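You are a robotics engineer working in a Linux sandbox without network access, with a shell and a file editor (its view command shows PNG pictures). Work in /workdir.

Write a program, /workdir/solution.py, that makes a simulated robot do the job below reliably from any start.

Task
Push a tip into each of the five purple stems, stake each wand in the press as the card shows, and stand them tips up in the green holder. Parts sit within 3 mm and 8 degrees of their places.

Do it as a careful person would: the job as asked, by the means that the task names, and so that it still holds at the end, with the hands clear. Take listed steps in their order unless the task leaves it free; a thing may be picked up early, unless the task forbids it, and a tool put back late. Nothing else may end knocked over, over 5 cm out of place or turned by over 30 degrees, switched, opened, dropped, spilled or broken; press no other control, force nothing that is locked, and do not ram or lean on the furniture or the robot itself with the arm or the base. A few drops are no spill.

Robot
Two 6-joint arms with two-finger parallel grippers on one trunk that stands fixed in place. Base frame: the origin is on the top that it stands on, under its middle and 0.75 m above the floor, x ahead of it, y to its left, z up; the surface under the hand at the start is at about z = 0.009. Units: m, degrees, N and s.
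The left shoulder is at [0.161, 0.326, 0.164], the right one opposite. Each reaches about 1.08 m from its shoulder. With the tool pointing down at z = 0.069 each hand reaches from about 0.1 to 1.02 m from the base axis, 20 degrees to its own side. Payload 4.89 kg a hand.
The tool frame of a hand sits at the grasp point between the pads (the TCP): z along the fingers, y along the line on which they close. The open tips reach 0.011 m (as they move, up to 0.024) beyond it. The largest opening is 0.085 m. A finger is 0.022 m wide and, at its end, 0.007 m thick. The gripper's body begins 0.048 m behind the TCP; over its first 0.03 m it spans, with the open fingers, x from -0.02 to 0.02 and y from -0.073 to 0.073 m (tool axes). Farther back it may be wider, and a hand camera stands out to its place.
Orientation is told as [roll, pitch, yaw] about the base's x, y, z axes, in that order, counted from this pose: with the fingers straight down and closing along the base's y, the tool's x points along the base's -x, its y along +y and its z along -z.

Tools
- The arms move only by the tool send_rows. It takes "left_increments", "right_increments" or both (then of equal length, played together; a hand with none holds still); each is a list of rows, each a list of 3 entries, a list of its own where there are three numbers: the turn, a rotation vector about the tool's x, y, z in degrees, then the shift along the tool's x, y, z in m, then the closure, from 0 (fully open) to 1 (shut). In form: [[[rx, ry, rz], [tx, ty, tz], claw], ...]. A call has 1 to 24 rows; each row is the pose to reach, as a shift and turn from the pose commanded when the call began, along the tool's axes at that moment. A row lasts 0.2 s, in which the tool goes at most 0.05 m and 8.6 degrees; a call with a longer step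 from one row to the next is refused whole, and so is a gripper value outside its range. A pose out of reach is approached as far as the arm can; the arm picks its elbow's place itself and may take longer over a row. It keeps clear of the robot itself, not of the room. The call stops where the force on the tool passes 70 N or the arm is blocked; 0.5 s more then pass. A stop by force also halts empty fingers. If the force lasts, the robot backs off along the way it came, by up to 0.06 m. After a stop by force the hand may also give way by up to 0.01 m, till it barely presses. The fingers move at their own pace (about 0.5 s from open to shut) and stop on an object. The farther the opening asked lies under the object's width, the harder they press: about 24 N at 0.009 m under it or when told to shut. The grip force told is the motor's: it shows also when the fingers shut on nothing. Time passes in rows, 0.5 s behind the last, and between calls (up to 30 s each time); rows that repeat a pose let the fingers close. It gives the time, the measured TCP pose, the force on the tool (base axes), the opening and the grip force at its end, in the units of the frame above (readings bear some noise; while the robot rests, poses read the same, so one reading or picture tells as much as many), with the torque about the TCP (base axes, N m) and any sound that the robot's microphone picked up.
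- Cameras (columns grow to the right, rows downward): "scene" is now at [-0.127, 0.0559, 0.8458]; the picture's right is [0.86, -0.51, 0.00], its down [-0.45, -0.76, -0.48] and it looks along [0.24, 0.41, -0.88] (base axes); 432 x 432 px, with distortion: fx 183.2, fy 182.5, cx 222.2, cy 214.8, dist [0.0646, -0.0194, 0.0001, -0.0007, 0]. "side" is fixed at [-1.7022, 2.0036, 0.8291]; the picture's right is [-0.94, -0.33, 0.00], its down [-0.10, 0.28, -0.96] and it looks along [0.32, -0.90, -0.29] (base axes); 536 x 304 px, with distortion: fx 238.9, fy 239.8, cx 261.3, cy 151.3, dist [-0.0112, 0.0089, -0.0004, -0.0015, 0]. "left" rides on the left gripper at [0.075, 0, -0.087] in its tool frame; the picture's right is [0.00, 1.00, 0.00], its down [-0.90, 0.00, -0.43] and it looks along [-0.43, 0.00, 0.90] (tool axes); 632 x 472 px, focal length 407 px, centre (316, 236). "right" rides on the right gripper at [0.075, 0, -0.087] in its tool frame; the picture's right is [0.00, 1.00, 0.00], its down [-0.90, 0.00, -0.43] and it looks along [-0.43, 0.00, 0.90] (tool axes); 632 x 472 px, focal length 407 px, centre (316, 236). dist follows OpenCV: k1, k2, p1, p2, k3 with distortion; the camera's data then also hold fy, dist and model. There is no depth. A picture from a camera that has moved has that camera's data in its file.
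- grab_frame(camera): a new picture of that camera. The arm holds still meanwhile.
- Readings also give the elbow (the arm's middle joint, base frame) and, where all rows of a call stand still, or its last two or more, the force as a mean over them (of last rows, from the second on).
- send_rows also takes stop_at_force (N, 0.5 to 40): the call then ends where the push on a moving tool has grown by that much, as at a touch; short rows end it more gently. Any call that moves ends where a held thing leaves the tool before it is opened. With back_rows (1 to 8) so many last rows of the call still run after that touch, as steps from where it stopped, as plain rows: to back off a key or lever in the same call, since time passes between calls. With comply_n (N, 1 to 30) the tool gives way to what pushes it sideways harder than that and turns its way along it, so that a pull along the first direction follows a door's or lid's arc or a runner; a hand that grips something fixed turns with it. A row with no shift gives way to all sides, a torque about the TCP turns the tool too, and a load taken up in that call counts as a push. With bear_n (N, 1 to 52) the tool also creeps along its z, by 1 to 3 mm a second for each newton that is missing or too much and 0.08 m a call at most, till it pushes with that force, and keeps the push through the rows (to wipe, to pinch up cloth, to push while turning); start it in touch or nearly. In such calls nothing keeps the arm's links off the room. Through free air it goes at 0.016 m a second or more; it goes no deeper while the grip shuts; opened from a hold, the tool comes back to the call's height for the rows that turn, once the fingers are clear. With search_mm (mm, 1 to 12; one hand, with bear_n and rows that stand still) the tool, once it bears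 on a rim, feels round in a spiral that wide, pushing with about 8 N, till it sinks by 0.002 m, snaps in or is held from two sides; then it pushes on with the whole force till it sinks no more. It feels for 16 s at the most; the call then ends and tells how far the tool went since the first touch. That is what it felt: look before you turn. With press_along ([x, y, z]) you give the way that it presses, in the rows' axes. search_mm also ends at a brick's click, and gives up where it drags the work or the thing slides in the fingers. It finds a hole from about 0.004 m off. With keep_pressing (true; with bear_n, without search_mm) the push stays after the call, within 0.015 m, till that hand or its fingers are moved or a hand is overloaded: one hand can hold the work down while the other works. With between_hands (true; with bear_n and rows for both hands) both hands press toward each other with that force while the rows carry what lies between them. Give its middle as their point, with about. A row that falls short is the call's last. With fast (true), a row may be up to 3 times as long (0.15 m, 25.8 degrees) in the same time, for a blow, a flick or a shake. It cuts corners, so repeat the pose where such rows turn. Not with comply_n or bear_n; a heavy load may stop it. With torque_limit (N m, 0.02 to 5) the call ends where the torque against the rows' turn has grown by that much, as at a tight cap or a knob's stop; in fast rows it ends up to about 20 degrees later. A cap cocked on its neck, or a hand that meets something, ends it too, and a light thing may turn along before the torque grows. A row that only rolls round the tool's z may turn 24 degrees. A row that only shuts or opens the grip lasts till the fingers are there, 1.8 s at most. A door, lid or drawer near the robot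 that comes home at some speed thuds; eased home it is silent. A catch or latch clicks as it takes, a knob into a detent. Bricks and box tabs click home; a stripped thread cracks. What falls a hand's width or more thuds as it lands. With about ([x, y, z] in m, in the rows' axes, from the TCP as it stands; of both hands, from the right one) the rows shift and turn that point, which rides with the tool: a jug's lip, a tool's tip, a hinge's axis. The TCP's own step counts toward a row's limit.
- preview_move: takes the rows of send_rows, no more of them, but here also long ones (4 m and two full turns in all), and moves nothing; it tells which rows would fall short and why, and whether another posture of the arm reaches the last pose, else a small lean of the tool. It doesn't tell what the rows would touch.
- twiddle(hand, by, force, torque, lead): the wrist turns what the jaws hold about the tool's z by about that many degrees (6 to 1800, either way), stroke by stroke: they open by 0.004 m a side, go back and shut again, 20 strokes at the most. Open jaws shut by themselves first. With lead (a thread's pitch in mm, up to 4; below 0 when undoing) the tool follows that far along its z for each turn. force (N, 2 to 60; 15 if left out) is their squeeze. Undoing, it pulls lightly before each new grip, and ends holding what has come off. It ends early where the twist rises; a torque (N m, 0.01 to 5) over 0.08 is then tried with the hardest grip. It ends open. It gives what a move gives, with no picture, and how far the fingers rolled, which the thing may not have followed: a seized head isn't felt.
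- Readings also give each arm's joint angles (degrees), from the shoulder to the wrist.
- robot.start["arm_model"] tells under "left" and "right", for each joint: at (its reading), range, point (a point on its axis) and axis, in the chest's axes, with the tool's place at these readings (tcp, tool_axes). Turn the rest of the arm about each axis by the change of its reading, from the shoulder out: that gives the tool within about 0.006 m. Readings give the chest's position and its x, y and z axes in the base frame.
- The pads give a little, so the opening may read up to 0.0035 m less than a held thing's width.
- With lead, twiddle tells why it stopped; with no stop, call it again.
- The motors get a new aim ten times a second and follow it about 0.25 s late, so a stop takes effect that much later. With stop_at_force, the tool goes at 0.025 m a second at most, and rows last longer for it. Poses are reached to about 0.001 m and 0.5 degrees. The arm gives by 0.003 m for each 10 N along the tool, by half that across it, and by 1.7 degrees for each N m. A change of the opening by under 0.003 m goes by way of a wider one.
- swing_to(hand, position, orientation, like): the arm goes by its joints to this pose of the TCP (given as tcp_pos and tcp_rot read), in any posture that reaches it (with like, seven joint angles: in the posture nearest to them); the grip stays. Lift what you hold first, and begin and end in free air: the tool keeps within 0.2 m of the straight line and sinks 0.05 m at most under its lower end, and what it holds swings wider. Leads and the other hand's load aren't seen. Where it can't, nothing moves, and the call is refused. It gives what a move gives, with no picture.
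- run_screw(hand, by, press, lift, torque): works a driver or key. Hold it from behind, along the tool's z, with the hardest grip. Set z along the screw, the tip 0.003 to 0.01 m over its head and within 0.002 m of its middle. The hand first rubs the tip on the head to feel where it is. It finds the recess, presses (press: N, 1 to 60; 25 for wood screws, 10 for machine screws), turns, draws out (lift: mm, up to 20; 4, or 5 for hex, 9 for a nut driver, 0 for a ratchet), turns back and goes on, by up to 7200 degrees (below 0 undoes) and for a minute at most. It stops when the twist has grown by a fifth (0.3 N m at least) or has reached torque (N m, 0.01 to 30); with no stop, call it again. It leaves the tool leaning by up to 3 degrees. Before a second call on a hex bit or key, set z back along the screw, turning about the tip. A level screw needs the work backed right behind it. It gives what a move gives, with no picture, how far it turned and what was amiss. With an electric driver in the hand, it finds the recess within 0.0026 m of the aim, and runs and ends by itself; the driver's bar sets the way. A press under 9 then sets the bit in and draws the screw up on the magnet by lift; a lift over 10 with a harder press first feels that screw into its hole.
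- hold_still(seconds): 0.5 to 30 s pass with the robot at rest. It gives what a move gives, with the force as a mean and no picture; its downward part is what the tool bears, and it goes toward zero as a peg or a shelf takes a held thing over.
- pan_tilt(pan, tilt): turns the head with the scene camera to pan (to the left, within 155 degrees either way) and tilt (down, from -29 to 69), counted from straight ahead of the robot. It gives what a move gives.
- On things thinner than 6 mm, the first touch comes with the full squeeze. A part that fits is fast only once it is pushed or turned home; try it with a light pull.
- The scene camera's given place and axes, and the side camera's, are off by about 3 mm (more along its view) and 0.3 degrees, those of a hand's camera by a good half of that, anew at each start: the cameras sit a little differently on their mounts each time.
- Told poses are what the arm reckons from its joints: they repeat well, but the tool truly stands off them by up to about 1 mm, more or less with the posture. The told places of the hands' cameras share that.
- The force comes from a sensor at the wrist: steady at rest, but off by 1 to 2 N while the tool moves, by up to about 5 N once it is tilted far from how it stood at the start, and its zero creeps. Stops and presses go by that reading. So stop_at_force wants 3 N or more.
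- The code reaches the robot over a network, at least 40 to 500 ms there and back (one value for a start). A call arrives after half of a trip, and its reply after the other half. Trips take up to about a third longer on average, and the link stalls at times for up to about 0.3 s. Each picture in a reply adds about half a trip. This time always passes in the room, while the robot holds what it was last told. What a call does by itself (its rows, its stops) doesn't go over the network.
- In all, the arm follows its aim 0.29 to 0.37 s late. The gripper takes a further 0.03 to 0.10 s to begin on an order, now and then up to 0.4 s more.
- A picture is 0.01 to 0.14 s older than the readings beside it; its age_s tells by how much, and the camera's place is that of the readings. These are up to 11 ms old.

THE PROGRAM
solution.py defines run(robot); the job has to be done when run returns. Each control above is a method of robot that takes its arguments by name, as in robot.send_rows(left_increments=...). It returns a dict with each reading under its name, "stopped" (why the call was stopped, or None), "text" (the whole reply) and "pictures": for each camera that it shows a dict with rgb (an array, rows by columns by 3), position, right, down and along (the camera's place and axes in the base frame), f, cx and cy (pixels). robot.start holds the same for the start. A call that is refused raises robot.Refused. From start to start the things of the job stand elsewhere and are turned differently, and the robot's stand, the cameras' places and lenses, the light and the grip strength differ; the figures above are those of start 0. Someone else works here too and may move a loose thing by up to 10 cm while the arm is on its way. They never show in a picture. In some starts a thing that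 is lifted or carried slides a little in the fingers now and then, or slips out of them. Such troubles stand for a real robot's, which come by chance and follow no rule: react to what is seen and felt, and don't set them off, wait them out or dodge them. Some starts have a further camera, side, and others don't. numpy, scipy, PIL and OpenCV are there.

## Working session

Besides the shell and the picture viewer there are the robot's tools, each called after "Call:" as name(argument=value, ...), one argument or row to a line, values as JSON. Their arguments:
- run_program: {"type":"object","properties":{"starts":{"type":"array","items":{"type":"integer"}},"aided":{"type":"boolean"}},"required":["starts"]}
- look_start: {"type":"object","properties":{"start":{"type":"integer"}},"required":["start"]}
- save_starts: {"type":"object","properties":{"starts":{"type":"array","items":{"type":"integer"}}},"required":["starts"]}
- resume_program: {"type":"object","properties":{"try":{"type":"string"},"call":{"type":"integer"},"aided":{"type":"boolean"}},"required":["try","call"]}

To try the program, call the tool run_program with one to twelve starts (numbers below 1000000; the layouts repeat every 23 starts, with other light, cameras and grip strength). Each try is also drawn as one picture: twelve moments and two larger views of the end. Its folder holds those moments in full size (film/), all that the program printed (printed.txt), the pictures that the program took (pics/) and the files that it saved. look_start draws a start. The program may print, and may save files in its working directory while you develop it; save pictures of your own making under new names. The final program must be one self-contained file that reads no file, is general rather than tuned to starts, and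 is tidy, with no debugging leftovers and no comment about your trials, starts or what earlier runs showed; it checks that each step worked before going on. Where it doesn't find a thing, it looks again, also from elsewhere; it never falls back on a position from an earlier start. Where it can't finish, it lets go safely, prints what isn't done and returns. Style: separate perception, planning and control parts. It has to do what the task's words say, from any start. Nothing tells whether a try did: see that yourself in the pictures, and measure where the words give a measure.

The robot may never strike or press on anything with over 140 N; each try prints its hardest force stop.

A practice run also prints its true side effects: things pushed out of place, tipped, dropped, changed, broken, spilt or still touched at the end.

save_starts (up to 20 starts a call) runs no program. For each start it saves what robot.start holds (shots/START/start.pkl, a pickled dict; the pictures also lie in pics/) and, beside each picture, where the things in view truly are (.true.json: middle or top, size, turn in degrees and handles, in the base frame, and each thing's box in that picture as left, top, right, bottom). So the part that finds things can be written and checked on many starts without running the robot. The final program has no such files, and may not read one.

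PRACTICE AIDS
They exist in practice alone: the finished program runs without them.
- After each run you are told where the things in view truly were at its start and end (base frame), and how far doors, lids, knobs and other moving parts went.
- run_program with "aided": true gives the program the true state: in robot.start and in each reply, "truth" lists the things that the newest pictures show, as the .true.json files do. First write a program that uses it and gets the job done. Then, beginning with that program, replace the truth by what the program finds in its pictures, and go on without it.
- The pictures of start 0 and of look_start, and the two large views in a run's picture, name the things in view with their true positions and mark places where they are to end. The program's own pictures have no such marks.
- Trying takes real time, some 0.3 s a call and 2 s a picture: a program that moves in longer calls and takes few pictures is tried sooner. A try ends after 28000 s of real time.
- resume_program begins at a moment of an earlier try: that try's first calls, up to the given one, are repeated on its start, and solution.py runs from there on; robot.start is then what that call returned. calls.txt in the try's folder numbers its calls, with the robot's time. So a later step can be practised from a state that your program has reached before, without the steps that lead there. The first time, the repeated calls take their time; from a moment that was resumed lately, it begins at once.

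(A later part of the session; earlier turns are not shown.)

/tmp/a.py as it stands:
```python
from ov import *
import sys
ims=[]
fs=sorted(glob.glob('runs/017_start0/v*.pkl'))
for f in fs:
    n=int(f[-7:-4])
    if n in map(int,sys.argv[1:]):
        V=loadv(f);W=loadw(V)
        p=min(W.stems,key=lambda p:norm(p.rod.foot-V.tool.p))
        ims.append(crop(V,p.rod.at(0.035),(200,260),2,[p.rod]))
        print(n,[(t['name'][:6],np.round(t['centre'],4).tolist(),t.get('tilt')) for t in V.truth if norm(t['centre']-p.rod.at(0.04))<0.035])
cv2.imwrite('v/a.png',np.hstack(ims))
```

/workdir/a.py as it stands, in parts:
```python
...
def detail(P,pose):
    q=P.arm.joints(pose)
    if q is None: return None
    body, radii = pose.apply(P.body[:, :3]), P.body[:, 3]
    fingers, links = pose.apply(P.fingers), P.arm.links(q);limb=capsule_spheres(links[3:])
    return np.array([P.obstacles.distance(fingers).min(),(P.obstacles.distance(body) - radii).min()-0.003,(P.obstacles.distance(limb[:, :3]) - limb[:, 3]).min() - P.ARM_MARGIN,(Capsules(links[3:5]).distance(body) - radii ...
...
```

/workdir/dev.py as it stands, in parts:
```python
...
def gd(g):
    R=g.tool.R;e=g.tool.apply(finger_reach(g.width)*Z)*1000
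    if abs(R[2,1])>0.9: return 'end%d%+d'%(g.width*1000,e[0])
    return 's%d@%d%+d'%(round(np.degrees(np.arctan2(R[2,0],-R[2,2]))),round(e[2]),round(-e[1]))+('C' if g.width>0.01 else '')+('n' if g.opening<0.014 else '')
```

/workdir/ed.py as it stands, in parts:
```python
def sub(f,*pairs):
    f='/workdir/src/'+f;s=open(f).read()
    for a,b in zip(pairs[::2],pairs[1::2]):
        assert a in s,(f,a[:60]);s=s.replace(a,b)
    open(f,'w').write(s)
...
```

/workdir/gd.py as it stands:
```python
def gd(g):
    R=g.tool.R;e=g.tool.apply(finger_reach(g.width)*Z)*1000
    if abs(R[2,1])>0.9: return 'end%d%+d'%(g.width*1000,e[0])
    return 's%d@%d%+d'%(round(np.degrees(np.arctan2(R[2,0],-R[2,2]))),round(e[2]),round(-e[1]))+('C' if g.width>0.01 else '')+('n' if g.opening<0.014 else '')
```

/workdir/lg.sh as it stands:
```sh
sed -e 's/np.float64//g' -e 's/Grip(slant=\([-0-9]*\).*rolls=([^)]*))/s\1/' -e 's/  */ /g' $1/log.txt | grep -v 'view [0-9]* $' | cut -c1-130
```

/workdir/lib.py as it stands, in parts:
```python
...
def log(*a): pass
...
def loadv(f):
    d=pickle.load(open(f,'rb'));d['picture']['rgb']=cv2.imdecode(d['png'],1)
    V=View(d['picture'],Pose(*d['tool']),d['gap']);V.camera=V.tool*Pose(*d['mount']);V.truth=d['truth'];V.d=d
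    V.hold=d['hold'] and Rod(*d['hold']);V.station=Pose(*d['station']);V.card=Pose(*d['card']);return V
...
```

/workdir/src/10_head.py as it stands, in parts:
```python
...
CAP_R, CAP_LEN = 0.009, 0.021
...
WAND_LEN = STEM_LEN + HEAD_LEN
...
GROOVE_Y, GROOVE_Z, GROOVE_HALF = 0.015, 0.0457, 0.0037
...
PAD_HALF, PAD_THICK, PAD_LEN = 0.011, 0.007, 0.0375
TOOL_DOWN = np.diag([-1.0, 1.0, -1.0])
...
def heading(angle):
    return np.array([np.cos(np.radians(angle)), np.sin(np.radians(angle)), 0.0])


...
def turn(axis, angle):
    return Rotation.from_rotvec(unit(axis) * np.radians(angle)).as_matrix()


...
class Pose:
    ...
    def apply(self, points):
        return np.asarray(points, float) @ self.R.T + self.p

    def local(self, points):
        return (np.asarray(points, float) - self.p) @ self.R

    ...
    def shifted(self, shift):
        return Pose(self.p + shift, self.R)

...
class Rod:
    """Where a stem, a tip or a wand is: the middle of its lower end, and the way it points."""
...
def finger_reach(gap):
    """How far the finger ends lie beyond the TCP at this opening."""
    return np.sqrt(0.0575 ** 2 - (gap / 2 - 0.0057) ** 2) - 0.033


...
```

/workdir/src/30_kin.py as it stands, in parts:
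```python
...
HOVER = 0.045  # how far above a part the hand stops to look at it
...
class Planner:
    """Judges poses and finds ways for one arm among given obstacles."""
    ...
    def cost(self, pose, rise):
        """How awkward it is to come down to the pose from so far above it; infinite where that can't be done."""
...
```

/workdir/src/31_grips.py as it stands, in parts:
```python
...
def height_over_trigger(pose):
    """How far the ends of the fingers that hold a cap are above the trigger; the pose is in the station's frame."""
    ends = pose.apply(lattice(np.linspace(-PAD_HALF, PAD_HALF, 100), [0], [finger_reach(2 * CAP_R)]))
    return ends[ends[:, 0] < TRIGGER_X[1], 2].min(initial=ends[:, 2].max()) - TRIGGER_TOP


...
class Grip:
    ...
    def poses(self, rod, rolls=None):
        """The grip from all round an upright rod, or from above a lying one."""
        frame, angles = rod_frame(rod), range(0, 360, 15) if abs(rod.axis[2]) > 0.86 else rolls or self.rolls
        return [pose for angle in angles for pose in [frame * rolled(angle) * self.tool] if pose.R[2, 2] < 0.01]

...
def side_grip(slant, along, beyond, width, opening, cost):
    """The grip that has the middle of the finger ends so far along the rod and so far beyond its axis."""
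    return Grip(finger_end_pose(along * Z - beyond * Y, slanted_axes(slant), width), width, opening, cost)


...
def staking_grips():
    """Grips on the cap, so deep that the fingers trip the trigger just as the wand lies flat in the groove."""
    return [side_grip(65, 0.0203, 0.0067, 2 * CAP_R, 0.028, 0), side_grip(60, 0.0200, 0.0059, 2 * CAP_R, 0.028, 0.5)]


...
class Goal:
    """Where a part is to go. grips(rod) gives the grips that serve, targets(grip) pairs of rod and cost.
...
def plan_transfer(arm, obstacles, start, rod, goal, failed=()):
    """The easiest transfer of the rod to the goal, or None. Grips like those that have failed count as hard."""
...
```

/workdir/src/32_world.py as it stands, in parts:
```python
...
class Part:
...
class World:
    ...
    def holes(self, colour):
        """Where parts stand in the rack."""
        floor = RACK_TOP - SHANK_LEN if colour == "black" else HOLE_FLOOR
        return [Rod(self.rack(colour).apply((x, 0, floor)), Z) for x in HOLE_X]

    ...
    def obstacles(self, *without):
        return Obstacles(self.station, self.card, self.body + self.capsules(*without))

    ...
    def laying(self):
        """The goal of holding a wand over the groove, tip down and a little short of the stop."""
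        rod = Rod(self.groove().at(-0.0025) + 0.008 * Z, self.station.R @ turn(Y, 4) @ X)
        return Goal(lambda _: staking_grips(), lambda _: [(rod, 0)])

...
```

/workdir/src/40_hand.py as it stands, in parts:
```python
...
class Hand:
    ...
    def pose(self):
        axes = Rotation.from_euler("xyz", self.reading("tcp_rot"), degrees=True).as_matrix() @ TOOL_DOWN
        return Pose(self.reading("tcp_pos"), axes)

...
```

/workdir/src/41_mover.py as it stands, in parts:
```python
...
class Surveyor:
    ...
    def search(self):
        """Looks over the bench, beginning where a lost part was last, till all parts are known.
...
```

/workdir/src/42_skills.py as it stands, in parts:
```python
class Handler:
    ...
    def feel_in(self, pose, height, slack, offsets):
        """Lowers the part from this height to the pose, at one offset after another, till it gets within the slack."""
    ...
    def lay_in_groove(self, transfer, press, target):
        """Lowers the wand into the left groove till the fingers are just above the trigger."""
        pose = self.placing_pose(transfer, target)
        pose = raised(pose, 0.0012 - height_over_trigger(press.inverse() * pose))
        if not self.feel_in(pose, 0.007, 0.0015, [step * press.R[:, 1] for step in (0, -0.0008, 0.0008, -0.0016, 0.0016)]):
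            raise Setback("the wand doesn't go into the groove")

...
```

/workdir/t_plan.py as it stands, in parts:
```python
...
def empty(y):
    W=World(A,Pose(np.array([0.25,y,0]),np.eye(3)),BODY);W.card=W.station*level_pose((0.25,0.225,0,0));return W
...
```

```bash
cd /workdir; cat > st.py <<'E'
from lib import *
import sys
rows=[]
for d in sorted(glob.glob('runs/%s_start*'%sys.argv[1])):
    T={}
    for l in open(d+'/trace.txt'):
        m=re.match(r'(\d+) ([\d.]+) \d+ \[(.*?)\] \[(.*?)\] \[(.*?)\] ([-\d.e]+) ([-\d.]+)',l)
        if m: T[round(float(m[2]),1)]=(np.array(m[3].split(),float),np.array(m[4].split(','),float),np.array(m[5].split(','),float),float(m[7]),int(m[1]))
    cur=[]
    for l in open(d+'/log.txt'):
        if ' strike ' in l:
            t=float(l.split()[0]);b=float(re.search(r'b=([-\d.]+)',l)[1]) if 'b=' in l else -1
            cur.append((T[t],b,'click' in l,float(l.split()[3]),re.search(r' t(\d+)',l) and re.search(r' t(\d+)',l)[1]))
        elif cur:
            (p,r,f,g,n),b,c,h,tl=cur[-1];y0=min((0.07,0.37,0.42,0.47,0.52),key=lambda y:abs(y*1000+15-p[1]))
            P=Pose(p/1000-(0.25,y0,0),Rotation.from_euler('xyz',r,degrees=True).as_matrix()@TOOL_DOWN)
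            e=P.local(np.array([-0.009,0.015,0.051]))[0]*1000
            rows.append((f[2],d[9:],n,len(cur),(P.p*1000).round(1),r,'anvil %.1f'%(e-11),'f',f,'g',g,'b',b,'h',h,tl,'CLICK' if c else ''));cur=[]
rows.sort(key=lambda r:r[0])
for r in rows: print(*r[1:])
E
python3 st.py 046 | sed 's/  */ /g'
```

```text
start10 291 9 [-16.8 14.4 60.7] [ 0.1 -33.9 179.6] anvil 0.9 f [-0.4 0.4 2.1] g 41.8 b -0.0 h 0.4 92 
start13 226 2 [-18.1 15.4 59.1] [ 0. -28.9 179.8] anvil 0.9 f [-1.9 -0.7 3.2] g 31.2 b 1.9 h -1.8 90 CLICK
start13 379 3 [-18. 15.8 59.3] [ 0.1 -29. 179.9] anvil 0.9 f [-4.8 -2.3 3.9] g 31.1 b 1.9 h -1.7 91 CLICK
start6 343 5 [-18.3 15.3 58.9] [ 0.2 -29.3 -180. ] anvil 1.0 f [-2.6 -0.9 4.7] g 30.9 b 1.9 h -2.6 88 CLICK
start13 191 3 [-18.1 15.3 58.9] [ -0.1 -29. -179.9] anvil 0.8 f [-7.2 0. 5.3] g 31.0 b 2.2 h -2.2 90 CLICK
start6 227 4 [-18.8 15.2 58.7] [ 0. -29. 179.8] anvil 1.3 f [-6.3 2. 5.7] g 30.8 b 2.5 h -2.8 90 CLICK
start13 263 4 [-17.8 15.5 58.8] [ 0.1 -28.7 -180. ] anvil 0.5 f [-5.3 -2.4 5.8] g 30.9 b 1.9 h -2.1 91 CLICK
start16 521 4 [-18.8 15.4 58.8] [ 0.1 -28.6 179.7] anvil 1.3 f [-7.4 0.8 5.8] g 44.1 b 2.2 h -2.2 89 CLICK
start14 252 3 [-18.2 15. 59. ] [ -0.1 -29.3 -180. ] anvil 0.9 f [-7.7 -0.6 6. ] g 42.2 b 2.1 h -1.9 90 CLICK
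start14 289 3 [-18.8 15.3 59.5] [ -0.1 -29.5 -179.9] anvil 1.7 f [-8.7 -1. 6.1] g 42.9 b 1.9 h -1.9 90 CLICK
start15 267 2 [-18.6 15.2 59.1] [ 0.2 -29.3 -179.9] anvil 1.3 f [-6.7 -1.8 6.1] g 29.9 b 1.8 h -1.5 89 CLICK
start6 266 4 [-18.5 15.3 59.1] [ 0.1 -29. 179.9] anvil 1.2 f [-5.6 0.8 6.1] g 30.7 b 1.9 h -2.3 89 CLICK
start1 198 2 [-19. 14.8 59. ] [ 0.1 -29. -179.9] anvil 1.6 f [-3.5 -3.1 6.2] g 25.8 b 2.3 h -2.0 88 CLICK
start15 228 3 [-18.7 15.5 59.1] [ -0.1 -28.7 -179.9] anvil 1.4 f [-4.6 -1.1 6.2] g 29.8 b 2.0 h -1.5 89 CLICK
start11 362 4 [-18.2 14.5 59.4] [ 0. -28.6 180. ] anvil 1.1 f [-6.5 -0.6 6.3] g 41.4 b 1.8 h -1.5 90 CLICK
start1 355 3 [-18.2 14.5 58.8] [ 0. -28.8 180. ] anvil 0.8 f [-6.8 -0.5 6.5] g 25.2 b 2.1 h -1.7 89 CLICK
start15 656 2 [-18.2 15.1 58.9] [ 0.1 -29.3 180. ] anvil 0.9 f [-3.8 -0.7 6.5] g 30.2 b 2.2 h -1.6 88 CLICK
start11 572 3 [-18.4 14.5 59.4] [ 0.1 -29.3 -179.8] anvil 1.3 f [-4.6 -0.7 6.8] g 41.8 b 1.9 h -1.8 88 CLICK
start16 342 5 [-18.7 15.5 59.2] [ -0.2 -28.7 -180. ] anvil 1.4 f [-5.8 3.1 6.9] g 43.8 b 1.9 h -1.5 90 CLICK
start6 381 3 [-18.1 15.5 58.9] [ 0.1 -29.2 -180. ] anvil 0.8 f [-5.8 1.3 7.2] g 30.1 b 2.0 h -2.3 88 CLICK
start1 313 4 [-18.4 14.8 59.2] [ -0.2 -28.9 179.9] anvil 1.2 f [-4.4 1.5 7.3] g 25.2 b 1.9 h -1.5 89 CLICK
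start2 418 5 [-17.8 15.2 59.8] [ 0.1 -29. -179.8] anvil 1.0 f [-5.8 -1.6 7.3] g 28.4 b 1.9 h -1.5 88 CLICK
start14 474 4 [-18.4 14.7 58.9] [ -0.2 -29.4 -179.8] anvil 1.1 f [-9.8 -1.7 7.5] g 42.3 b 2.0 h -2.2 89 CLICK
start10 679 4 [-18.7 14.8 59.4] [ 0.2 -28.8 179.5] anvil 1.5 f [-7.8 -1.4 7.8] g 41.9 b 1.9 h -1.3 90 CLICK
start16 275 1 [-17.9 14.9 60.2] [ 0.1 -29.2 179.8] anvil 1.3 f [-6.2 0.7 7.8] g 43.7 b 2.0 h -0.4 88 CLICK
start4 230 4 [-18.3 15.6 59.2] [ 0.1 -29.3 179.8] anvil 1.1 f [-4.1 -1.8 8.1] g 40.9 b 2.0 h -2.2 88 CLICK
start12 243 3 [-18.2 15.4 59.4] [ -0.2 -29.2 179.8] anvil 1.1 f [-1.3 -2. 8.2] g 42.9 b 1.9 h -1.5 89 CLICK
start6 304 3 [-18.6 14.7 60.1] [ -0.1 -29.3 179.9] anvil 1.8 f [-6.4 0.8 8.5] g 30.7 b 2.0 h -1.4 88 CLICK
start4 191 3 [-17.9 15.3 59.3] [ -0.3 -29.3 -179.9] anvil 0.8 f [-5.4 1.1 8.7] g 41.2 b 2.2 h -1.9 88 CLICK
start15 516 2 [-18.5 15.3 59.6] [ 0.2 -29.4 180. ] anvil 1.5 f [-3.8 -1.4 8.9] g 29.8 b 2.2 h -1.0 88 CLICK
start11 532 5 [-18.9 14.5 59.1] [ 0.1 -29.3 -179.9] anvil 1.6 f [-5.5 0.1 9.1] g 41.3 b 2.3 h -2.5 89 CLICK
start12 393 3 [-18.2 15.4 59. ] [ -0.1 -29.2 179.9] anvil 0.9 f [-7.1 -1.5 9.1] g 42.3 b 2.1 h -1.7 90 CLICK
start2 841 1 [-17.7 14.9 60.6] [ 0.1 -29.2 180. ] anvil 1.3 f [-8.9 -2.3 9.1] g 27.6 b 1.9 h -0.3 88 CLICK
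start0 622 4 [-17.9 15.6 59.1] [ -0.2 -29.2 -179.9] anvil 0.7 f [-4.9 1.6 9.3] g 23.7 b 1.9 h -2.2 88 CLICK
start16 422 1 [-17.7 15.2 60. ] [ 0. -29.4 179.9] anvil 1.0 f [-6.1 1.1 9.3] g 43.7 b 2.0 h -0.5 88 CLICK
start10 504 4 [-18.5 14.4 58.6] [ 0. -29.1 179.8] anvil 1.0 f [-5.8 0.9 9.7] g 41.7 b 2.3 h -2.1 90 CLICK
start0 799 5 [-18. 15.6 59. ] [ 0. -29.5 180. ] anvil 0.8 f [-8.9 0.6 10. ] g 23.5 b 2.0 h -2.5 89 CLICK
start10 622 5 [-18.6 14.5 58.5] [ -0.1 -29.1 179.5] anvil 1.0 f [-8.1 -1.5 10.1] g 41.7 b 2.5 h -2.3 90 CLICK
start16 383 3 [-17.8 15.6 59.5] [ -0.1 -29.1 180. ] anvil 0.8 f [-8.6 0.5 10.7] g 43.9 b 1.8 h -0.8 88 CLICK
start4 314 6 [-18.2 15.2 59.8] [ -0.2 -29. 180. ] anvil 1.3 f [-2.5 -0.5 10.7] g 40.8 b 2.0 h -1.6 88 CLICK
start14 390 4 [-18.1 15.1 59. ] [ 0. -29.4 179.8] anvil 0.9 f [-8.5 -1.1 10.9] g 42.3 b 1.9 h -1.9 89 CLICK
start13 478 6 [-17.8 15.7 59.2] [ 0. -29.2 -179.9] anvil 0.7 f [-10. -0.4 11.1] g 30.9 b 1.8 h -1.7 92 CLICK
start12 528 3 [-18. 14.9 58.9] [ 0.1 -29.2 179.7] anvil 0.7 f [-6.8 -2.1 11.4] g 42.7 b 1.9 h -1.9 89 CLICK
start12 352 6 [-18.2 15.5 58.8] [ 0. -28.8 179.8] anvil 0.8 f [-5.9 -0.5 12.8] g 42.6 b 2.2 h -2.2 88 CLICK
start1 406 4 [-18.1 14.7 59. ] [ -0.1 -29.2 179.9] anvil 0.8 f [-7.8 -1.1 13.2] g 25.7 b 1.8 h -1.5 88 CLICK
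start2 378 7 [-17.8 15.3 59.6] [ 0. -29.2 179.9] anvil 0.9 f [-7.6 -1. 14.6] g 27.5 b 1.8 h -1.5 88 CLICK
start15 560 6 [-17.9 15.2 59.1] [ -0.1 -29.3 180. ] anvil 0.7 f [-8.2 -2. 15.2] g 29.8 b 1.8 h -1.0 88 CLICK
start1 447 5 [-18.1 14.5 59.1] [ 0. -29.4 179.9] anvil 0.9 f [-6. 1.4 16.1] g 25.6 b 1.8 h -1.5 88 CLICK
start2 463 9 [-18.1 14.6 59.5] [ 0.2 -29.1 179.9] anvil 1.1 f [-9.2 -0.2 16.8] g 27.6 b 1.8 h -2.0 88 CLICK
start0 580 9 [-18. 15.3 59.4] [ -0.2 -29.2 -180. ] anvil 1.0 f [-7.6 0.9 18.2] g 24.0 b 1.8 h -2.0 88 
start2 322 9 [-17.6 15. 60. ] [ 0.2 -29.1 179.9] anvil 0.9 f [-11.2 -1. 18.3] g 27.7 b 0.8 h -1.0 90 
start2 565 9 [-17.8 14.9 59.8] [ 0.2 -29.2 -179.9] anvil 1.0 f [-12. -0.7 18.3] g 27.5 b 1.8 h -1.4 88 CLICK
start15 404 9 [-18.2 15. 59.2] [ 0. -28.7 -180. ] anvil 1.0 f [-8.6 1. 18.4] g 29.7 b 1.5 h -1.0 89 
start11 677 9 [-18.2 14.6 59.5] [ 0.2 -28.8 -180. ] anvil 1.2 f [-12.1 0.7 18.6] g 41.9 b 1.8 h -1.5 89 
start15 467 9 [-18.1 15.3 59.1] [ 0.1 -29.2 179.9] anvil 0.9 f [-10.3 -0.5 18.6] g 29.6 b 1.6 h -1.2 89 
start11 411 9 [-18.2 14.5 59.3] [ 0.2 -28.8 180. ] anvil 1.1 f [-12.1 0.7 18.8] g 41.7 b 1.6 h -1.6 92 
start12 435 7 [-17.9 14.9 59.1] [ 0.2 -29.2 180. ] anvil 0.7 f [-9.3 -2.5 19.1] g 42.5 b 1.8 h -1.7 90 CLICK
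start14 333 9 [-17.7 15.2 59.4] [ 0. -29.3 -180. ] anvil 0.7 f [-12. -2.2 19.7] g 42.9 b 1.6 h -1.3 89 
start14 435 9 [-18. 14.6 59.3] [ -0.1 -29.1 180. ] anvil 0.9 f [-12.6 -1.9 20.3] g 43.1 b 1.6 h -1.5 91 
start1 252 5 [-16.9 14.4 60.3] [ -0.3 -29. 179.9] anvil 0.4 f [-10.6 -1.8 20.4] g 25.8 b 0.0 h 0.6 91 
start4 274 9 [-17.9 15.4 59.4] [ 0. -29.1 179.9] anvil 0.9 f [-9.7 0. 20.7] g 40.7 b 1.1 h -1.9 90 
start4 357 7 [-17.8 14.8 59.7] [ 0. -29.3 180. ] anvil 0.9 f [-10.1 0.3 20.7] g 40.6 b 1.3 h -1.3 89 
start11 307 9 [-17.9 15.4 60.1] [ 0.3 -28.6 180. ] anvil 1.2 f [-9.4 1.2 20.9] g 41.9 b 0.9 h -0.5 90 
start10 549 8 [-18. 14.7 59.7] [ -0.3 -29.1 179.7] anvil 1.1 f [-11.3 -3.1 21.3] g 42.5 b 1.3 h -0.7 91 
start10 394 5 [-17.5 14.6 60.2] [ -0.1 -29.2 179.8] anvil 0.9 f [-11. -3.4 21.4] g 41.7 b 0.4 h 0.1 91 
start2 506 8 [-17.4 14.9 60.1] [ 0.2 -29.1 180. ] anvil 0.8 f [-10.2 0.5 21.5] g 27.7 b 0.7 h -0.9 89 
start12 476 7 [-17.8 15.7 59.5] [ -0.1 -29. 180. ] anvil 0.8 f [-8.6 -1.3 21.7] g 42.8 b 1.4 h -1.1 89 
start0 673 7 [-17.5 15.5 60.1] [ 0.1 -29.1 179.9] anvil 0.9 f [-9.7 -2.5 21.8] g 23.7 b 1.0 h -1.0 89 
start10 461 8 [-18.2 14.7 59.1] [ -0.1 -29.1 179.8] anvil 1.0 f [-10.4 -3. 21.8] g 42.1 b 1.7 h -1.6 91 
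start12 193 7 [-17.5 15.5 59.8] [ 0.1 -29.4 180. ] anvil 0.7 f [-10.2 -3.2 21.8] g 42.5 b 1.1 h -0.7 89 
start0 729 7 [-17.3 15.3 60.3] [ 0.1 -28.9 179.8] anvil 0.8 f [-10.7 -3.6 21.9] g 23.5 b 0.4 h -0.6 91 
start2 679 9 [-17.2 16. 60.4] [ -0.1 -29.3 179.9] anvil 0.8 f [-12.3 -1. 21.9] g 28.6 b 1.4 h -0.5 89 
start2 788 8 [-16.5 15.8 61.1] [ 0.2 -33.9 -179.9] anvil 0.9 f [-11.2 -0.6 21.9] g 28.0 b -0.0 h 0.1 93 
start0 215 7 [-17.3 15.7 60.1] [ -0.1 -29.3 179.8] anvil 0.7 f [-11. -2.4 22. ] g 24.0 b 1.3 h -0.9 89 
start0 423 7 [-17.4 15.1 60.4] [ -0.2 -29.1 179.9] anvil 0.9 f [-10.6 -2.5 22. ] g 23.7 b 1.0 h -0.7 89 
start2 262 9 [-17.4 15. 60.2] [ 0.1 -28.8 179.9] anvil 0.8 f [-12.1 -0.6 22.1] g 27.3 b 0.5 h -0.8 90 
start0 854 8 [-17.6 15.4 59.6] [ 0. -29.3 179.9] anvil 0.7 f [-9.5 -4.3 22.2] g 23.9 b 1.7 h -1.6 88 
start0 283 8 [-17.6 15.7 59.9] [ -0.1 -29.1 180. ] anvil 0.8 f [-11. -2.8 22.4] g 23.6 b 1.5 h -1.2 88 
start12 297 8 [-17.8 15.1 59.4] [ 0. -28.9 179.8] anvil 0.8 f [-10.7 -3.8 22.4] g 42.6 b 1.3 h -1.2 90 
start13 424 9 [-17.6 15.9 59.7] [ 0. -29. 180.] anvil 0.7 f [-13. -1.9 22.4] g 31.7 b 1.1 h -1.1 91 
start11 462 9 [-17.6 15.2 60.5] [ -0.3 -28.9 179.9] anvil 1.1 f [-12.3 3.1 22.5] g 42.1 b 0.4 h -0.1 92 
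start13 308 9 [-17.7 15.8 59.6] [ -0.1 -29. 179.9] anvil 0.8 f [-12.7 -2.4 22.5] g 30.8 b 1.2 h -1.3 91 
start0 489 7 [-17.5 15.8 60.2] [ 0. -28.9 179.8] anvil 0.9 f [-10.6 -3.2 22.6] g 24.0 b 0.8 h -1.0 90 
start15 313 9 [-18.1 15.2 59.3] [ 0.1 -28.7 -180. ] anvil 1.0 f [-12.1 0.2 22.8] g 29.9 b 1.4 h -0.9 90 
start11 617 8 [-17. 14.4 60.7] [ 0.1 -33.8 180. ] anvil 1.0 f [-12.3 0.1 22.9] g 41.8 b 0.3 h -0.1 92 
start15 602 7 [-17.1 15.2 60.3] [ 0.1 -33.9 -179.9] anvil 0.9 f [-7.2 0.2 22.9] g 30.0 b 0.2 h 0.0 90 
start0 379 8 [-17.5 15.3 59.9] [ 0. -29.1 179.9] anvil 0.8 f [-10.2 -2.1 23.2] g 23.8 b 1.4 h -1.3 88 
start16 468 7 [-17.4 14.7 60.1] [ -0.1 -29.3 180. ] anvil 0.8 f [-10.2 -0.4 23.5] g 43.7 b 1.4 h -0.0 88 
start2 607 6 [-16.2 15.3 61.5] [ 0.1 -33.9 180. ] anvil 0.8 f [-12.7 -0.9 23.8] g 27.5 b -0.0 h 0.7 91 
```

```bash
cd /workdir; awk '$1>=263 && $1<=277' runs/046_start16/trace.txt | cut -c1-150;  ./lg.sh runs/046_start16 | grep -A16 'pick.*-0.053' | grep -v -e count -e line | head -64
```

```text
263 552.6 6 [390.2 770.2  71.4] [-0.4, 64.9, 104.5] [-1.6, 3.2, 0.0] 0.0175 43.8 
264 558.4 24 [228.9 486.4 112.1] [0.0, -28.9, 179.9] [0.8, 0.8, -1.6] 0.0175 43.7 
265 559.9 3 [229.  486.4 112.1] [0.0, -28.9, 179.9] [0.3, 1.1, -1.2] 0.0175 43.5 
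267 562.8 8 [228.8 486.1  81.4] [0.0, -28.9, 179.9] [-0.8, 1.6, -1.1] 0.0175 43.5 
269 565.2 6 [228.7 485.9  71.4] [0.0, -28.9, 179.9] [1.1, 1.3, -1.2] 0.0175 44.0 
270 567.2 6 [228.8 484.6  70.6] [0.0, -28.9, 179.9] [0.5, 1.3, -2.1] 0.0175 43.5 
271 569.5 7 [228.8 484.9  64.3] [0.0, -28.8, 179.9] [-0.4, 1.4, 0.3] 0.0175 43.9 
272 571.5 6 [231.4 485.2  63.2] [0.0, -28.9, 179.9] [-1.1, 1.3, 1.1] 0.0175 43.7 
273 572.7 2 [231.5 485.2  63.2] [0.0, -28.9, 179.9] [-0.9, 0.9, 1.2] 0.0175 43.7 
274 574.0 2 [231.8 485.1  62.7] [0.0, -29.0, 179.9] [-4.0, 1.2, 1.1] 0.0175 43.5 
275 576.2 7 [232.1 484.9  60.2] [0.1, -29.2, 179.8] [-6.2, 0.7, 7.8] 0.0175 43.7  heard: click
276 577.9 4 [232.  485.   60.7] [0.1, -29.1, 179.9] [1.5, 0.5, -3.5] 0.0175 44.4 
277 579.1 1 [232.  485.   60.7] [0.1, -29.1, 179.9] [0.3, 0.3, -1.1] 0.0285 0.1 
 539.4 pick [0.144 0.286 0.011] [0. 0. 1.] s65@20+7C -> [-0.053 0.015 0.054] 1.13
 545.3 refit [ 0.1 -0.66 0. ] [0.98 0.92 1. ] 40
 550.5 gap 0.0179 [-0.01 1.13 0.37] 44.1
 559.9 view 266 TRUE held off [ 0.1 -0.4 0.1] tilt 95/94
 559.9 held 0.58 0.58 [0. 0. 0.] 0.0
 559.9 shift press [-0.5 0.11 0. ] 0.97
 562.8 view 268 TRUE held off [ 0.3 0. -0.2] tilt 95/94
 562.8 held 0.7 0.7 [0. 0. 0.] 0.0
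 569.5 down False [ 0.26 -0.07 0.49] [-0.4 1.4 0.3]
 571.5 stop [0.34 0.23 3.12] [-0.7 -0.1 0.8]
 572.7 stop [0.44 0.23 3.12] [-0.5 -0.5 0.9]
 574.0 stop [0.71 0.13 2.68] [-3.6 -0.2 0.8]
 576.2 strike 2.2 -0.4 [-6.2 0.7 7.8] heard: click w[-23 15 45] t88 b=2.0 l=4.9 r=4.7
--
 665.4 pick [0.102 0.285 0.011] [0. 0. 1.] s65@20+7C -> [-0.053 0.015 0.054] 1.15
 674.2 refit [0.13 0.28 0. ] [0.98 0.92 1. ] 40
 679.5 gap 0.0182 [ 0.12 0.61 -0.23] 44.0
 689.5 view 330 TRUE held off [ 0.5 -0.3 1.7] tilt 94/94
 689.5 held 0.72 0.72 [0. 0. 0.] 0.0
 689.5 shift press [-0.85 -0.03 0. ] 1.0
 692.3 view 332 TRUE held off [0.3 0.3 0.7] tilt 94/94
 692.3 held 0.8 0.8 [0. 0. 0.] 0.0
 698.9 down False [-0.09 0.53 0.04] [ 0.3 2.1 -1. ]
 701.2 stop [0.31 0.73 4.35] [-2.2 0.3 -0.4]
 702.4 stop [0.69 0.73 4.2 ] [-4.8 0.1 -0.1]
 704.4 strike 2.2 0.1 [-7. 0.7 4.7] w[-23 15 47] t93 b=0.3 l=-0.0 r=-0.0
 705.5 strike 2.8 -0.5 [-3.3 0.4 5.4] w[-23 15 47] t92 b=0.8 l=-0.0 r=-0.0
--
 745.4 pick [0.06 0.286 0.011] [0. 0. 1.] s65@20+7C -> [-0.053 0.015 0.054] 1.15
 753.9 refit [-0.03 -0.81 0. ] [0.98 0.92 1. ] 41
 759.2 gap 0.0182 [-0.06 0.9 0.67] 43.8
 769.0 view 371 TRUE held off [-0.1 -0.2 0.6] tilt 94/94
 769.0 held 0.5 0.5 [0. 0. 0.] 0.0
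 769.0 shift press [-0.73 -0.03 0. ] 1.0
 771.9 view 373 TRUE held off [ 0.2 -0.3 0.6] tilt 94/94
 771.9 held 0.73 0.73 [0. 0. 0.] 0.0
 778.8 down False [0.82 0.46 0.34] [-0.6 2. -1.8]
 780.6 stop [-0.26 0.51 3.41] [-0.7 -0.2 3.4]
 781.9 stop [0.42 0.51 3.17] [-2.5 -0.6 3.5]
 783.1 stop [0.52 0.51 3.07] [-1.8 -0.6 2.4]
 784.3 stop [0.74 0.43 2.71] [-4.5 0. 3.6]
--
 824.7 pick [0.018 0.286 0.011] [0. 0. 1.] s65@20+7C -> [-0.053 0.015 0.054] 1.15
 833.4 refit [ 0.35 -0.42 0. ] [0.98 0.92 1. ] 41
 838.6 gap 0.0179 [-0.02 0.86 0.67] 43.9
 848.4 view 412 TRUE held off [ 0.4 -0.1 -0.5] tilt 94/94
 848.4 held 0.6 0.6 [0. 0. 0.] 0.0
 848.4 shift press [-0.33 -0.02 0. ] 0.94
 851.2 view 414 TRUE held off [-0.1 0.1 -0.5] tilt 94/94
 851.2 held 0.82 0.82 [0. 0. 0.] 0.0
 858.1 down False [0.6 0.52 0.28] [0.1 1.6 0.3]
 860.1 stop [-0.7 0.22 2.83] [-1.7 -0.5 2. ]
 861.4 stop [0.4 0.12 2.43] [-3.3 -1.1 2.3]
 862.6 stop [0.4 0.12 2.33] [-2.5 -0.8 2.3]
 863.8 stop [0.73 0.02 2.6 ] [-4.7 0.6 0.9]
--
 902.9 pick [-0.024 0.285 0.011] [0. 0. 1.] s65@20+7C -> [-0.053 0.015 0.054] 1.17
 912.6 refit [ 0.15 -0.49 0. ] [0.95 0.83 1. ] 41
 918.0 gap 0.0182 [0.04 1.03 0.97] 43.9
 928.0 view 451 TRUE held off [ 0.6 -0.1 0.3] tilt 94/94
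 928.0 held 0.53 0.53 [0. 0. 0.] 0.0
 928.0 shift press [-0.74 -0.05 0. ] 0.91
 930.9 view 453 TRUE held off [-0.3 -0. 0.5] tilt 94/94
 930.9 held 0.66 0.66 [0. 0. 0.] 0.0
```

```bash
cd /workdir; cat > x.py <<'E'
from ov import *
V=loadv('runs/046_start16/v009.pkl')
import os
ims=[]
for f in sorted(glob.glob('runs/046_start16/v*.pkl')):
    n=int(f[-7:-4])
    if 255<n<282:
        V=loadv(f);print(n);ims.append(cv2.resize(V.rgb[:,:,::-1],None,fx=0.8,fy=0.8))
cv2.imwrite('v/a.png',np.vstack([np.hstack(ims[:2]),np.hstack(ims[2:4])]))
E
python3 x.py; ls v | head -30; ls pics | head
```

```text
259
266
268
279
281
a.png
b.png
c.png
held.pkl
m.png
m2.png
src_before_039
a.png
b.png
```

View /workdir/v/a.png

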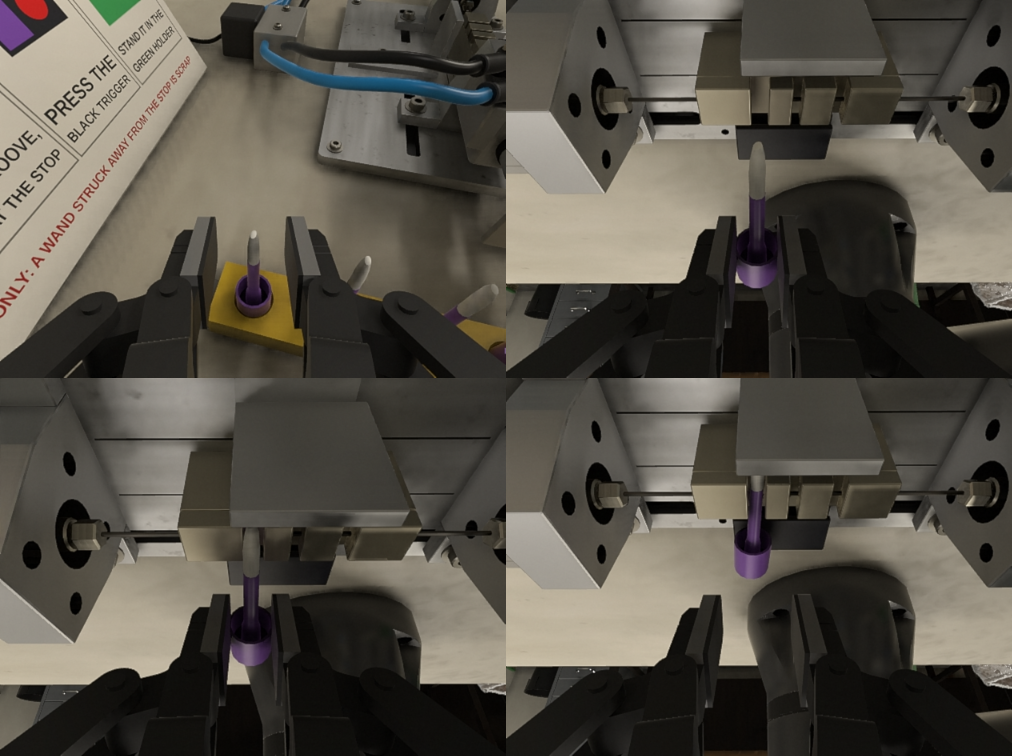

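```bash
cd /workdir; cat > x.py <<'E'
exec(open('a.py').read().split('res=[]')[0])
def G(slant,lead,tilt=2,corner=0.0103):
    c,s=heading(slant)[:2];d=0.0087+lead-(0.0255-corner)*np.tan(np.radians(90-slant+tilt))+0.0057*np.radians(tilt)
    return side_grip(slant,corner+PAD_HALF*s,d+PAD_HALF*c,2*CAP_R,0.028,0)
for slant in (60,65,70,75,80):
  for lead in (0.0008,-0.001):
    g=G(slant,lead);ax=turn(Y,2)@X
    rod=Rod(np.array([-0.0345,GROOVE_Y,GROOVE_Z-0.001])-0.016*ax,ax);pose=g.poses(rod,[0])[0]
    print(gd(g),(g.tool.apply(finger_reach(g.width)*Z)*1000).round(2),'h',round(1000*height_over_trigger(pose),2),'anvil',round(pose.local(np.array([-0.009,0.015,0.051]))[0]*1000-11,2))
    if lead<0: continue
    for y in (0.07,0.37,0.42,0.47,0.52):
        W=empty(y);P=Planner(A,W.obstacles(),0.028);q=W.station*pose
        W.stems=[Part(h,WAND_LEN) for h in W.holes('yellow')];cs=[]
        for p in W.stems[::-1]:
            t=plan_transfer(A,W.obstacles(p),q,p.rod,Goal(lambda _:[g]));cs.append(t and round(float(t.cost),2));W.stems.remove(p)
        d=detail(P,q.shifted(-0.0025*X));print('   ',y,d and d[0].round(1),d and d[1].round(0)[2],round(P.cost(q.shifted((-0.0025,0,0.008)),HOVER),2),cs)
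E
python3 x.py
```

```text
s145@17-5C/c2.7/h-1
s60@20+6C [ 0.   -5.7  19.83] h -1.72 anvil 1.12
    0.07 [ -1.6   9.4  88.9 113.7 213.5 227.8] 126.0 0.01 [0.87, 0.86, 0.86, 0.85, 0.85]
    0.37 [-1.6  9.4 88.9 84.8 50.1 48.2] 147.0 0.07 [0.86, 0.86, 0.87, 0.87, 0.87]
    0.42 [-1.6  9.4 88.9 79.1 55.4 47.6] 147.0 0.01 [0.86, 0.86, 0.86, 0.86, 0.86]
    0.47 [-1.6  9.4 88.9 73.1 69.8 54. ] 147.0 0.01 [0.86, 0.86, 0.86, 0.86, 0.85]
    0.52 [-1.6  9.4 88.9 66.9 83.6 75. ] 146.0 0.01 [0.85, 0.85, 0.85, 0.86, 0.84]
s60@20+4C [ 0.   -3.9  19.83] h 0.08 anvil 2.02
s65@20+7C [ 0.   -6.6  20.27] h -1.82 anvil 2.2
    0.07 [ -1.2  11.   90.  111.9 212.4 231.2] 129.0 0.0 [0.89, 0.89, 0.89, 0.96, None]
    0.37 [-1.2 11.  90.  85.8 37.6 48.1] 149.0 0.0 [0.88, 0.88, 0.88, 0.89, 0.89]
    0.42 [-1.2 11.  90.  80.7 43.2 47.5] 150.0 0.0 [0.88, 0.88, 0.88, 0.88, 0.88]
    0.47 [-1.2 11.  90.  76.  53.7 53.9] 150.0 0.0 [0.88, 0.88, 0.88, 0.88, 0.87]
    0.52 [ -1.2  11.  110.9  71.3  80.2  74.9] 148.0 0.0 [0.88, 0.87, 0.87, 0.87, 0.86]
s65@20+5C [ 0.   -4.8  20.27] h 0.08 anvil 2.96
s70@21+7C [ 0.   -7.32 20.64] h -1.82 anvil 3.42
    0.07 [ -0.7  12.5  91.7 109.9 210.  234.2] 131.0 0.0 [0.9, 0.91, 0.91, 0.93, None]
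    0.37 [-0.7 12.5 91.7 87.  24.4 48. ] 152.0 0.03 [0.91, 0.91, 0.91, 0.91, 0.91]
    0.42 [-0.7 12.5 91.7 82.5 30.2 47.4] 153.0 0.07 [0.9, 0.9, 0.9, 0.9, 0.9]
    0.47 [ -0.7  12.5 112.5  79.   40.6  53.8] 152.0 0.05 [0.9, 0.9, 0.9, 0.9, 0.89]
    0.52 [ -0.7  12.5 112.5  76.5  61.3  74.8] 151.0 0.0 [0.9, 0.9, 0.9, 0.9, 0.88]
s70@21+6C [ 0.   -5.52 20.64] h -0.02 anvil 4.04
s75@21+8C [ 0.   -7.9  20.93] h -1.83 anvil 4.74
    0.07 [ -1.   13.8  94.2 107.6 207.  236.1] 133.0 0.0 [None, None, None, None, None]
    0.37 [-1.  13.8 40.  88.4 10.3 47.9] 154.0 0.24 [None, None, None, None, None]
    0.42 [-1.  13.8 20.6 84.7 16.3 47.3] 155.0 inf [None, None, None, None, None]
    0.47 [ -1.   13.8 114.7  82.1  25.9  53.7] 155.0 0.29 [None, None, None, None, None]
    0.52 [ -1.   13.8 114.7  80.3  48.1  74.7] 153.0 0.13 [None, None, None, None, None]
s75@21+6C [ 0.   -6.1  20.93] h -0.03 anvil 5.21
s80@21+8C [ 0.   -8.38 21.13] h -1.8 anvil 6.12
    0.07 [ -1.1  14.5  97.4 104.9 204.4 238.2] 135.0 0.0 [None, None, None, None, None]
    0.37 [-1.1 14.5 12.5 90.2 -4.9 47.8] 157.0 inf [None, None, None, None, None]
    0.42 [ -1.1  14.5 -21.6  87.5  -1.2  47.2] 157.0 inf [None, None, None, None, None]
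    0.47 [-1.1 14.5 20.3 85.6  9.2 53.6] 157.0 inf [None, None, None, None, None]
    0.52 [ -1.1  14.5 117.5  84.6  33.4  74.6] 156.0 0.41 [None, None, None, None, None]
s80@21+7C [ 0.   -6.58 21.13] h -0.0 anvil 6.44
```

```bash
cd /workdir; cat > x.py <<'E'
from ed import *
sub('31_grips.py','[side_grip(65, 0.0203, 0.0067, 2 * CAP_R, 0.028, 0), side_grip(60, 0.0200, 0.0059, 2 * CAP_R, 0.028, 0.5)]','[side_grip(70, 0.0206, 0.0070, 2 * CAP_R, 0.028, 0), side_grip(66, 0.0203, 0.0057, 2 * CAP_R, 0.028, 0.8)]')
sub('32_world.py','turn(Y, 4) @ X','turn(Y, 2) @ X')
sub('42_skills.py','self.feel_in(pose, 0.007, 0.0015','self.feel_in(pose, 0.008, 0.0015')
E
python3 x.py; ./lg.sh runs/046_start10 | grep -v -e count -e line | head -90
```

```text
 49.1 calibrated [ 0.2501 0.8046 -0.0001] 0.95 [ 1.85 -1.5 -0.39]
 49.1 calibrated [ 0.2501 0.8046 -0.0001] 0.95 [ 1.94 -1.38 -0.4 ]
 49.1 stem? [0.2861 0.7285 0.0002] [0. 0. 1.] 0.95 [0.7 1. 1. 1. 1. ]
 49.1 stem? [0.2912 0.8337 0.0004] [0. 0. 1.] 0.89 [1. 1. 1. 1. 0.8]
 49.1 stem? [0.2119 0.9178 0.0001] [0. 0. 1.] 0.92 [1. 0. 1. 0.9 1. ]
 49.1 stem? [0.1738 0.8436 0.0001] [0. 0. 1.] 0.97 [0.2 0. 1. 1. 1. ]
 49.1 stem? [0.4317 0.7882 0.0088] [ 0.04 -1. 0. ] 0.93 [1. 0.8 0. 0. 1. ]
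 49.1 pick [0.182 0.269 0.009] [ 0.04 -1. 0. ] s75@36+4 -> [0.018 0.285 0.012] 2.34
 61.9 refit [-0.56 0.34 0. ] [1. 1. 1.] 104
 68.3 gap 0.0057 [ 0.2 -0.23 -0.14] 39.6
 76.8 view 27 TRUE held off [0.1 0. 0.1] tilt 0/0
 76.8 held 1.47 1.47 [0. 0. 0.] 0.0
 76.8 shift yellow [ 0.15 -0.08 0. ] 0.9
 83.0 down False [-0.53 0.4 0.18] [-0.6 3.3 -0.3]
 87.0 refit [0.11 0.07 0. ] [0.98 1. 1. ] 55
 87.0 pick [0.036 0.209 0. ] [0. 0. 1.] s15@36+1 -> [-0.024 0.285 0.012] 0.71
 93.7 refit [-0.08 -0.08 0. ] [1. 1. 1.] 36
 100.1 gap 0.0057 [ 0.1 0.09 -0.47] 40.2
 105.5 STOP stopped in row 10 (left hand): the held thing left the tool; the commanded pose is now the measured one [-0.3 0.5 -0.3
 105.5 PRINT Setback: the part slipped out of the fingers.
 123.8 stem? [0.2678 0.8056 0.0108] [0. 0. 1.] 0.99 [0.9 0.8 0.9]
 123.8 stem? [0.2907 0.8341 0.0004] [0. 0. 1.] 0.91 [0.8 0.7 0.6]
 123.8 stem? [0.1739 0.844 0.0004] [0. 0. 1.] 0.96 [0. 1. 1.]
 123.8 stem? [0.2142 0.914 0.009 ] [-0.52 0.85 0. ] 0.69 [0.2 1. 0. ]
 123.8 stem? [ 0.2943 0.6935 -0.0075] [-0.3 0.09 0.95] 0.37 [ 1. -0. 0.3]
 123.8 stem? [ 0.2925 0.6909 -0.006 ] [-0.2 -0.01 0.98] 0.23 [1. 0.2 0. ]
 123.8 stem? [0.2965 0.688 0.0013] [-0.47 0.37 0.8 ] 0.18 [ 0.4 -0.3 0.6]
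 142.8 stem? [0.1739 0.8437 0.0003] [0. 0. 1.] 0.97 [1. 1. 0.8]
 142.8 stem? [0.2678 0.8054 0.0108] [0. 0. 1.] 0.96 [0.9 0.8 0.9]
 142.8 stem? [0.2907 0.834 0.0004] [0. 0. 1.] 0.92 [0.8 0.7 0.9]
 142.8 stem? [ 0.2933 0.6957 -0.0049] [-0.33 -0.02 0.94] 0.38 [ 0.9 -0.2 0.8]
 142.8 stem? [ 0.293 0.6911 -0.0069] [-0.24 0.14 0.96] 0.24 [1. 0.1 0.7]
 142.8 stem? [0.2912 0.6887 0.0014] [-0.2 0.19 0.96] 0.27 [ 1. -0. 0.3]
 142.8 stem? [0.2867 0.7033 0.0189] [ 0.1 -0.99 0. ] 0.37 [ 0.4 -0.4 0.4]
 162.2 stem? [0.2685 0.8057 0.0107] [0. 0. 1.] 0.99 [0.7 0.9 0.7]
 162.2 stem? [0.2915 0.8344 0.0001] [0. 0. 1.] 0.8 [0.8 0.1 0.9]
 162.2 stem? [0.1741 0.8442 0.0001] [0. 0. 1.] 0.96 [1. 0.7 0.6]
 162.2 stem? [0.2122 0.9183 0.0001] [0. 0. 1.] 1.0 [0. 1. 1.]
 182.2 stem? [0.2913 0.8337 0.0004] [0. 0. 1.] 0.89 [1. 0.9 1. ]
 182.2 stem? [0.2119 0.9179 0.0002] [0. 0. 1.] 0.98 [1. 1. 1.]
 182.2 stem? [0.2684 0.8051 0.0108] [0. 0. 1.] 0.89 [1. 0.7 0.9]
 182.2 stem? [0.174 0.8438 0.0002] [0. 0. 1.] 0.92 [1. 0. 0.8]
 200.8 stem? [0.294 0.8313 0.0223] [-0.48 0.47 -0.74] 0.53 [1. 0.9 0. ]
 200.8 stem? [0.2663 0.806 0.0101] [0. 0. 1.] 0.95 [0.1 0.5 0. ]
 243.4 stem? [0.2121 0.9179 0.0003] [0. 0. 1.] 0.98 [1. 1. 1.]
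 243.4 stem? [0.1741 0.8437 0.0003] [0. 0. 1.] 0.98 [1. 0.7 1. ]
 243.4 stem? [0.2594 0.8064 0.0334] [ 0.77 -0.13 -0.62] 0.6 [1. 0. 1.]
 243.4 stem? [0.2917 0.8336 0.0001] [0. 0. 1.] 0.91 [1. 0. 1.]
 299.4 stem? [0.2876 0.7024 0.0083] [ 0.12 -0.97 0.2 ] 0.74 [1. 1. 0.]
 299.4 pick [-0.038 0.398 0. ] [0. 0. 1.] s0@36+0 -> [-0.024 0.285 0.012] 0.08
 311.0 refit [0.39 0.55 0. ] [0.94 1. 1. ] 51
 317.4 gap 0.0053 [ 1.44 -0.82 0.74] 40.1
 324.4 view 110 TRUE held off [-0.1 0.2 0.6] tilt 0/0
 324.4 held 0.69 0.69 [0. 0. 0.] 0.0
 324.4 shift yellow [0. 0.47 0. ] 0.64
 337.4 down False [0.12 0.13 0.23] [0.1 0.3 0.4]
 341.6 refit [0.23 0.87 0. ] [1. 1. 1.] 44
 341.6 pick [0.041 0.314 0.001] [0. 0. 1.] s0@36+0 -> [0.06 0.285 0.012] 0.03
 349.0 refit [0.05 0.16 0. ] [0.92 1. 1. ] 51
 355.6 gap 0.0053 [ 1.38 -0.78 0.86] 40.0
 361.7 view 126 TRUE held off [-0.1 0.8 -0.7] tilt 0/0
 361.7 held 0.69 0.69 [0. 0. 0.] 0.0
 361.7 shift yellow [0. 0.33 0. ] 0.9
 370.4 down False [ 0.05 0.02 -0.34] [0.3 0.3 0.1]
 374.4 refit [0.73 0.54 0. ] [1. 1. 1.] 44
 374.4 pick [-0.076 0.324 0. ] [0. 0. 1.] s0@36+0 -> [0.102 0.285 0.012] 0.07
 381.9 refit [0.34 0.75 0. ] [0.98 1. 1. ] 51
 388.3 gap 0.0057 [ 1.03 -0.35 1.09] 39.6
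 398.1 view 141 TRUE held off [-0.3 0.4 0. ] tilt 0/0
 398.1 held 0.83 0.83 [0. 0. 0.] 0.0
 398.1 shift yellow [0.03 0.49 0. ] 0.99
 406.6 down False [ 0.29 -0.13 -0.15] [ 0. 0.3 -0.4]
 410.6 refit [0.74 0.31 0. ] [1. 1. 1.] 45
 410.6 PRINT Setback: no grip reaches a stem.
 433.0 stem? [0.3526 0.8049 0.0106] [0. 0. 1.] 0.99 [0.9 0.9 0.7]
 433.0 stem? [0.2679 0.8054 0.0108] [0. 0. 1.] 1.0 [0.8 0.7 0.8]
 433.0 stem? [0.2293 0.8035 0.0324] [-0.65 0.26 -0.72] 0.46 [-0. 1. 0.]
 433.0 stem? [ 0.2832 0.6874 -0.0071] [0.32 0.08 0.95] 0.61 [ 1. 1. -0.6]
 433.0 stem? [0.3104 0.805 0.0106] [0. 0. 1.] 1.0 [0. 0.8 0.8]
 456.2 stem? [0.3524 0.8048 0.0104] [0. 0. 1.] 0.96 [1. 1. 0.8]
 456.2 stem? [0.3102 0.8049 0.0105] [0. 0. 1.] 0.99 [0.9 0.8 0.8]
 456.2 stem? [0.2675 0.8053 0.0105] [0. 0. 1.] 0.97 [0.8 0.7 0.8]
 456.2 stem? [0.2256 0.805 0.0103] [0. 0. 1.] 0.98 [0.8 0.5 0.3]
 456.2 stem? [0.2878 0.7019 0.0081] [ 0.09 -0.98 0.16] 0.81 [ 0.5 1. -0.5]
 456.2 pick [ 0.033 0.168 -0.007] [0.32 0.08 0.95] s-25@26-5n -> [-0.13 0.145 0.01 ] 3.39
 490.6 refit [ 0.71 -0.48 0. ] [0.08 0. 0. ] 75
 497.8 refit [ 0.49 -1.4 0. ] [0.15 0. 0. ] 72
 501.7 refit [ 0.43 -1.37 0. ] [0.12 0. 0. ] 58
 501.7 PRINT Setback: a stem isn't where it should be.
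 521.7 stem? [0.2678 0.8056 0.0108] [0. 0. 1.] 0.97 [0.8 0.7 0.8]
```

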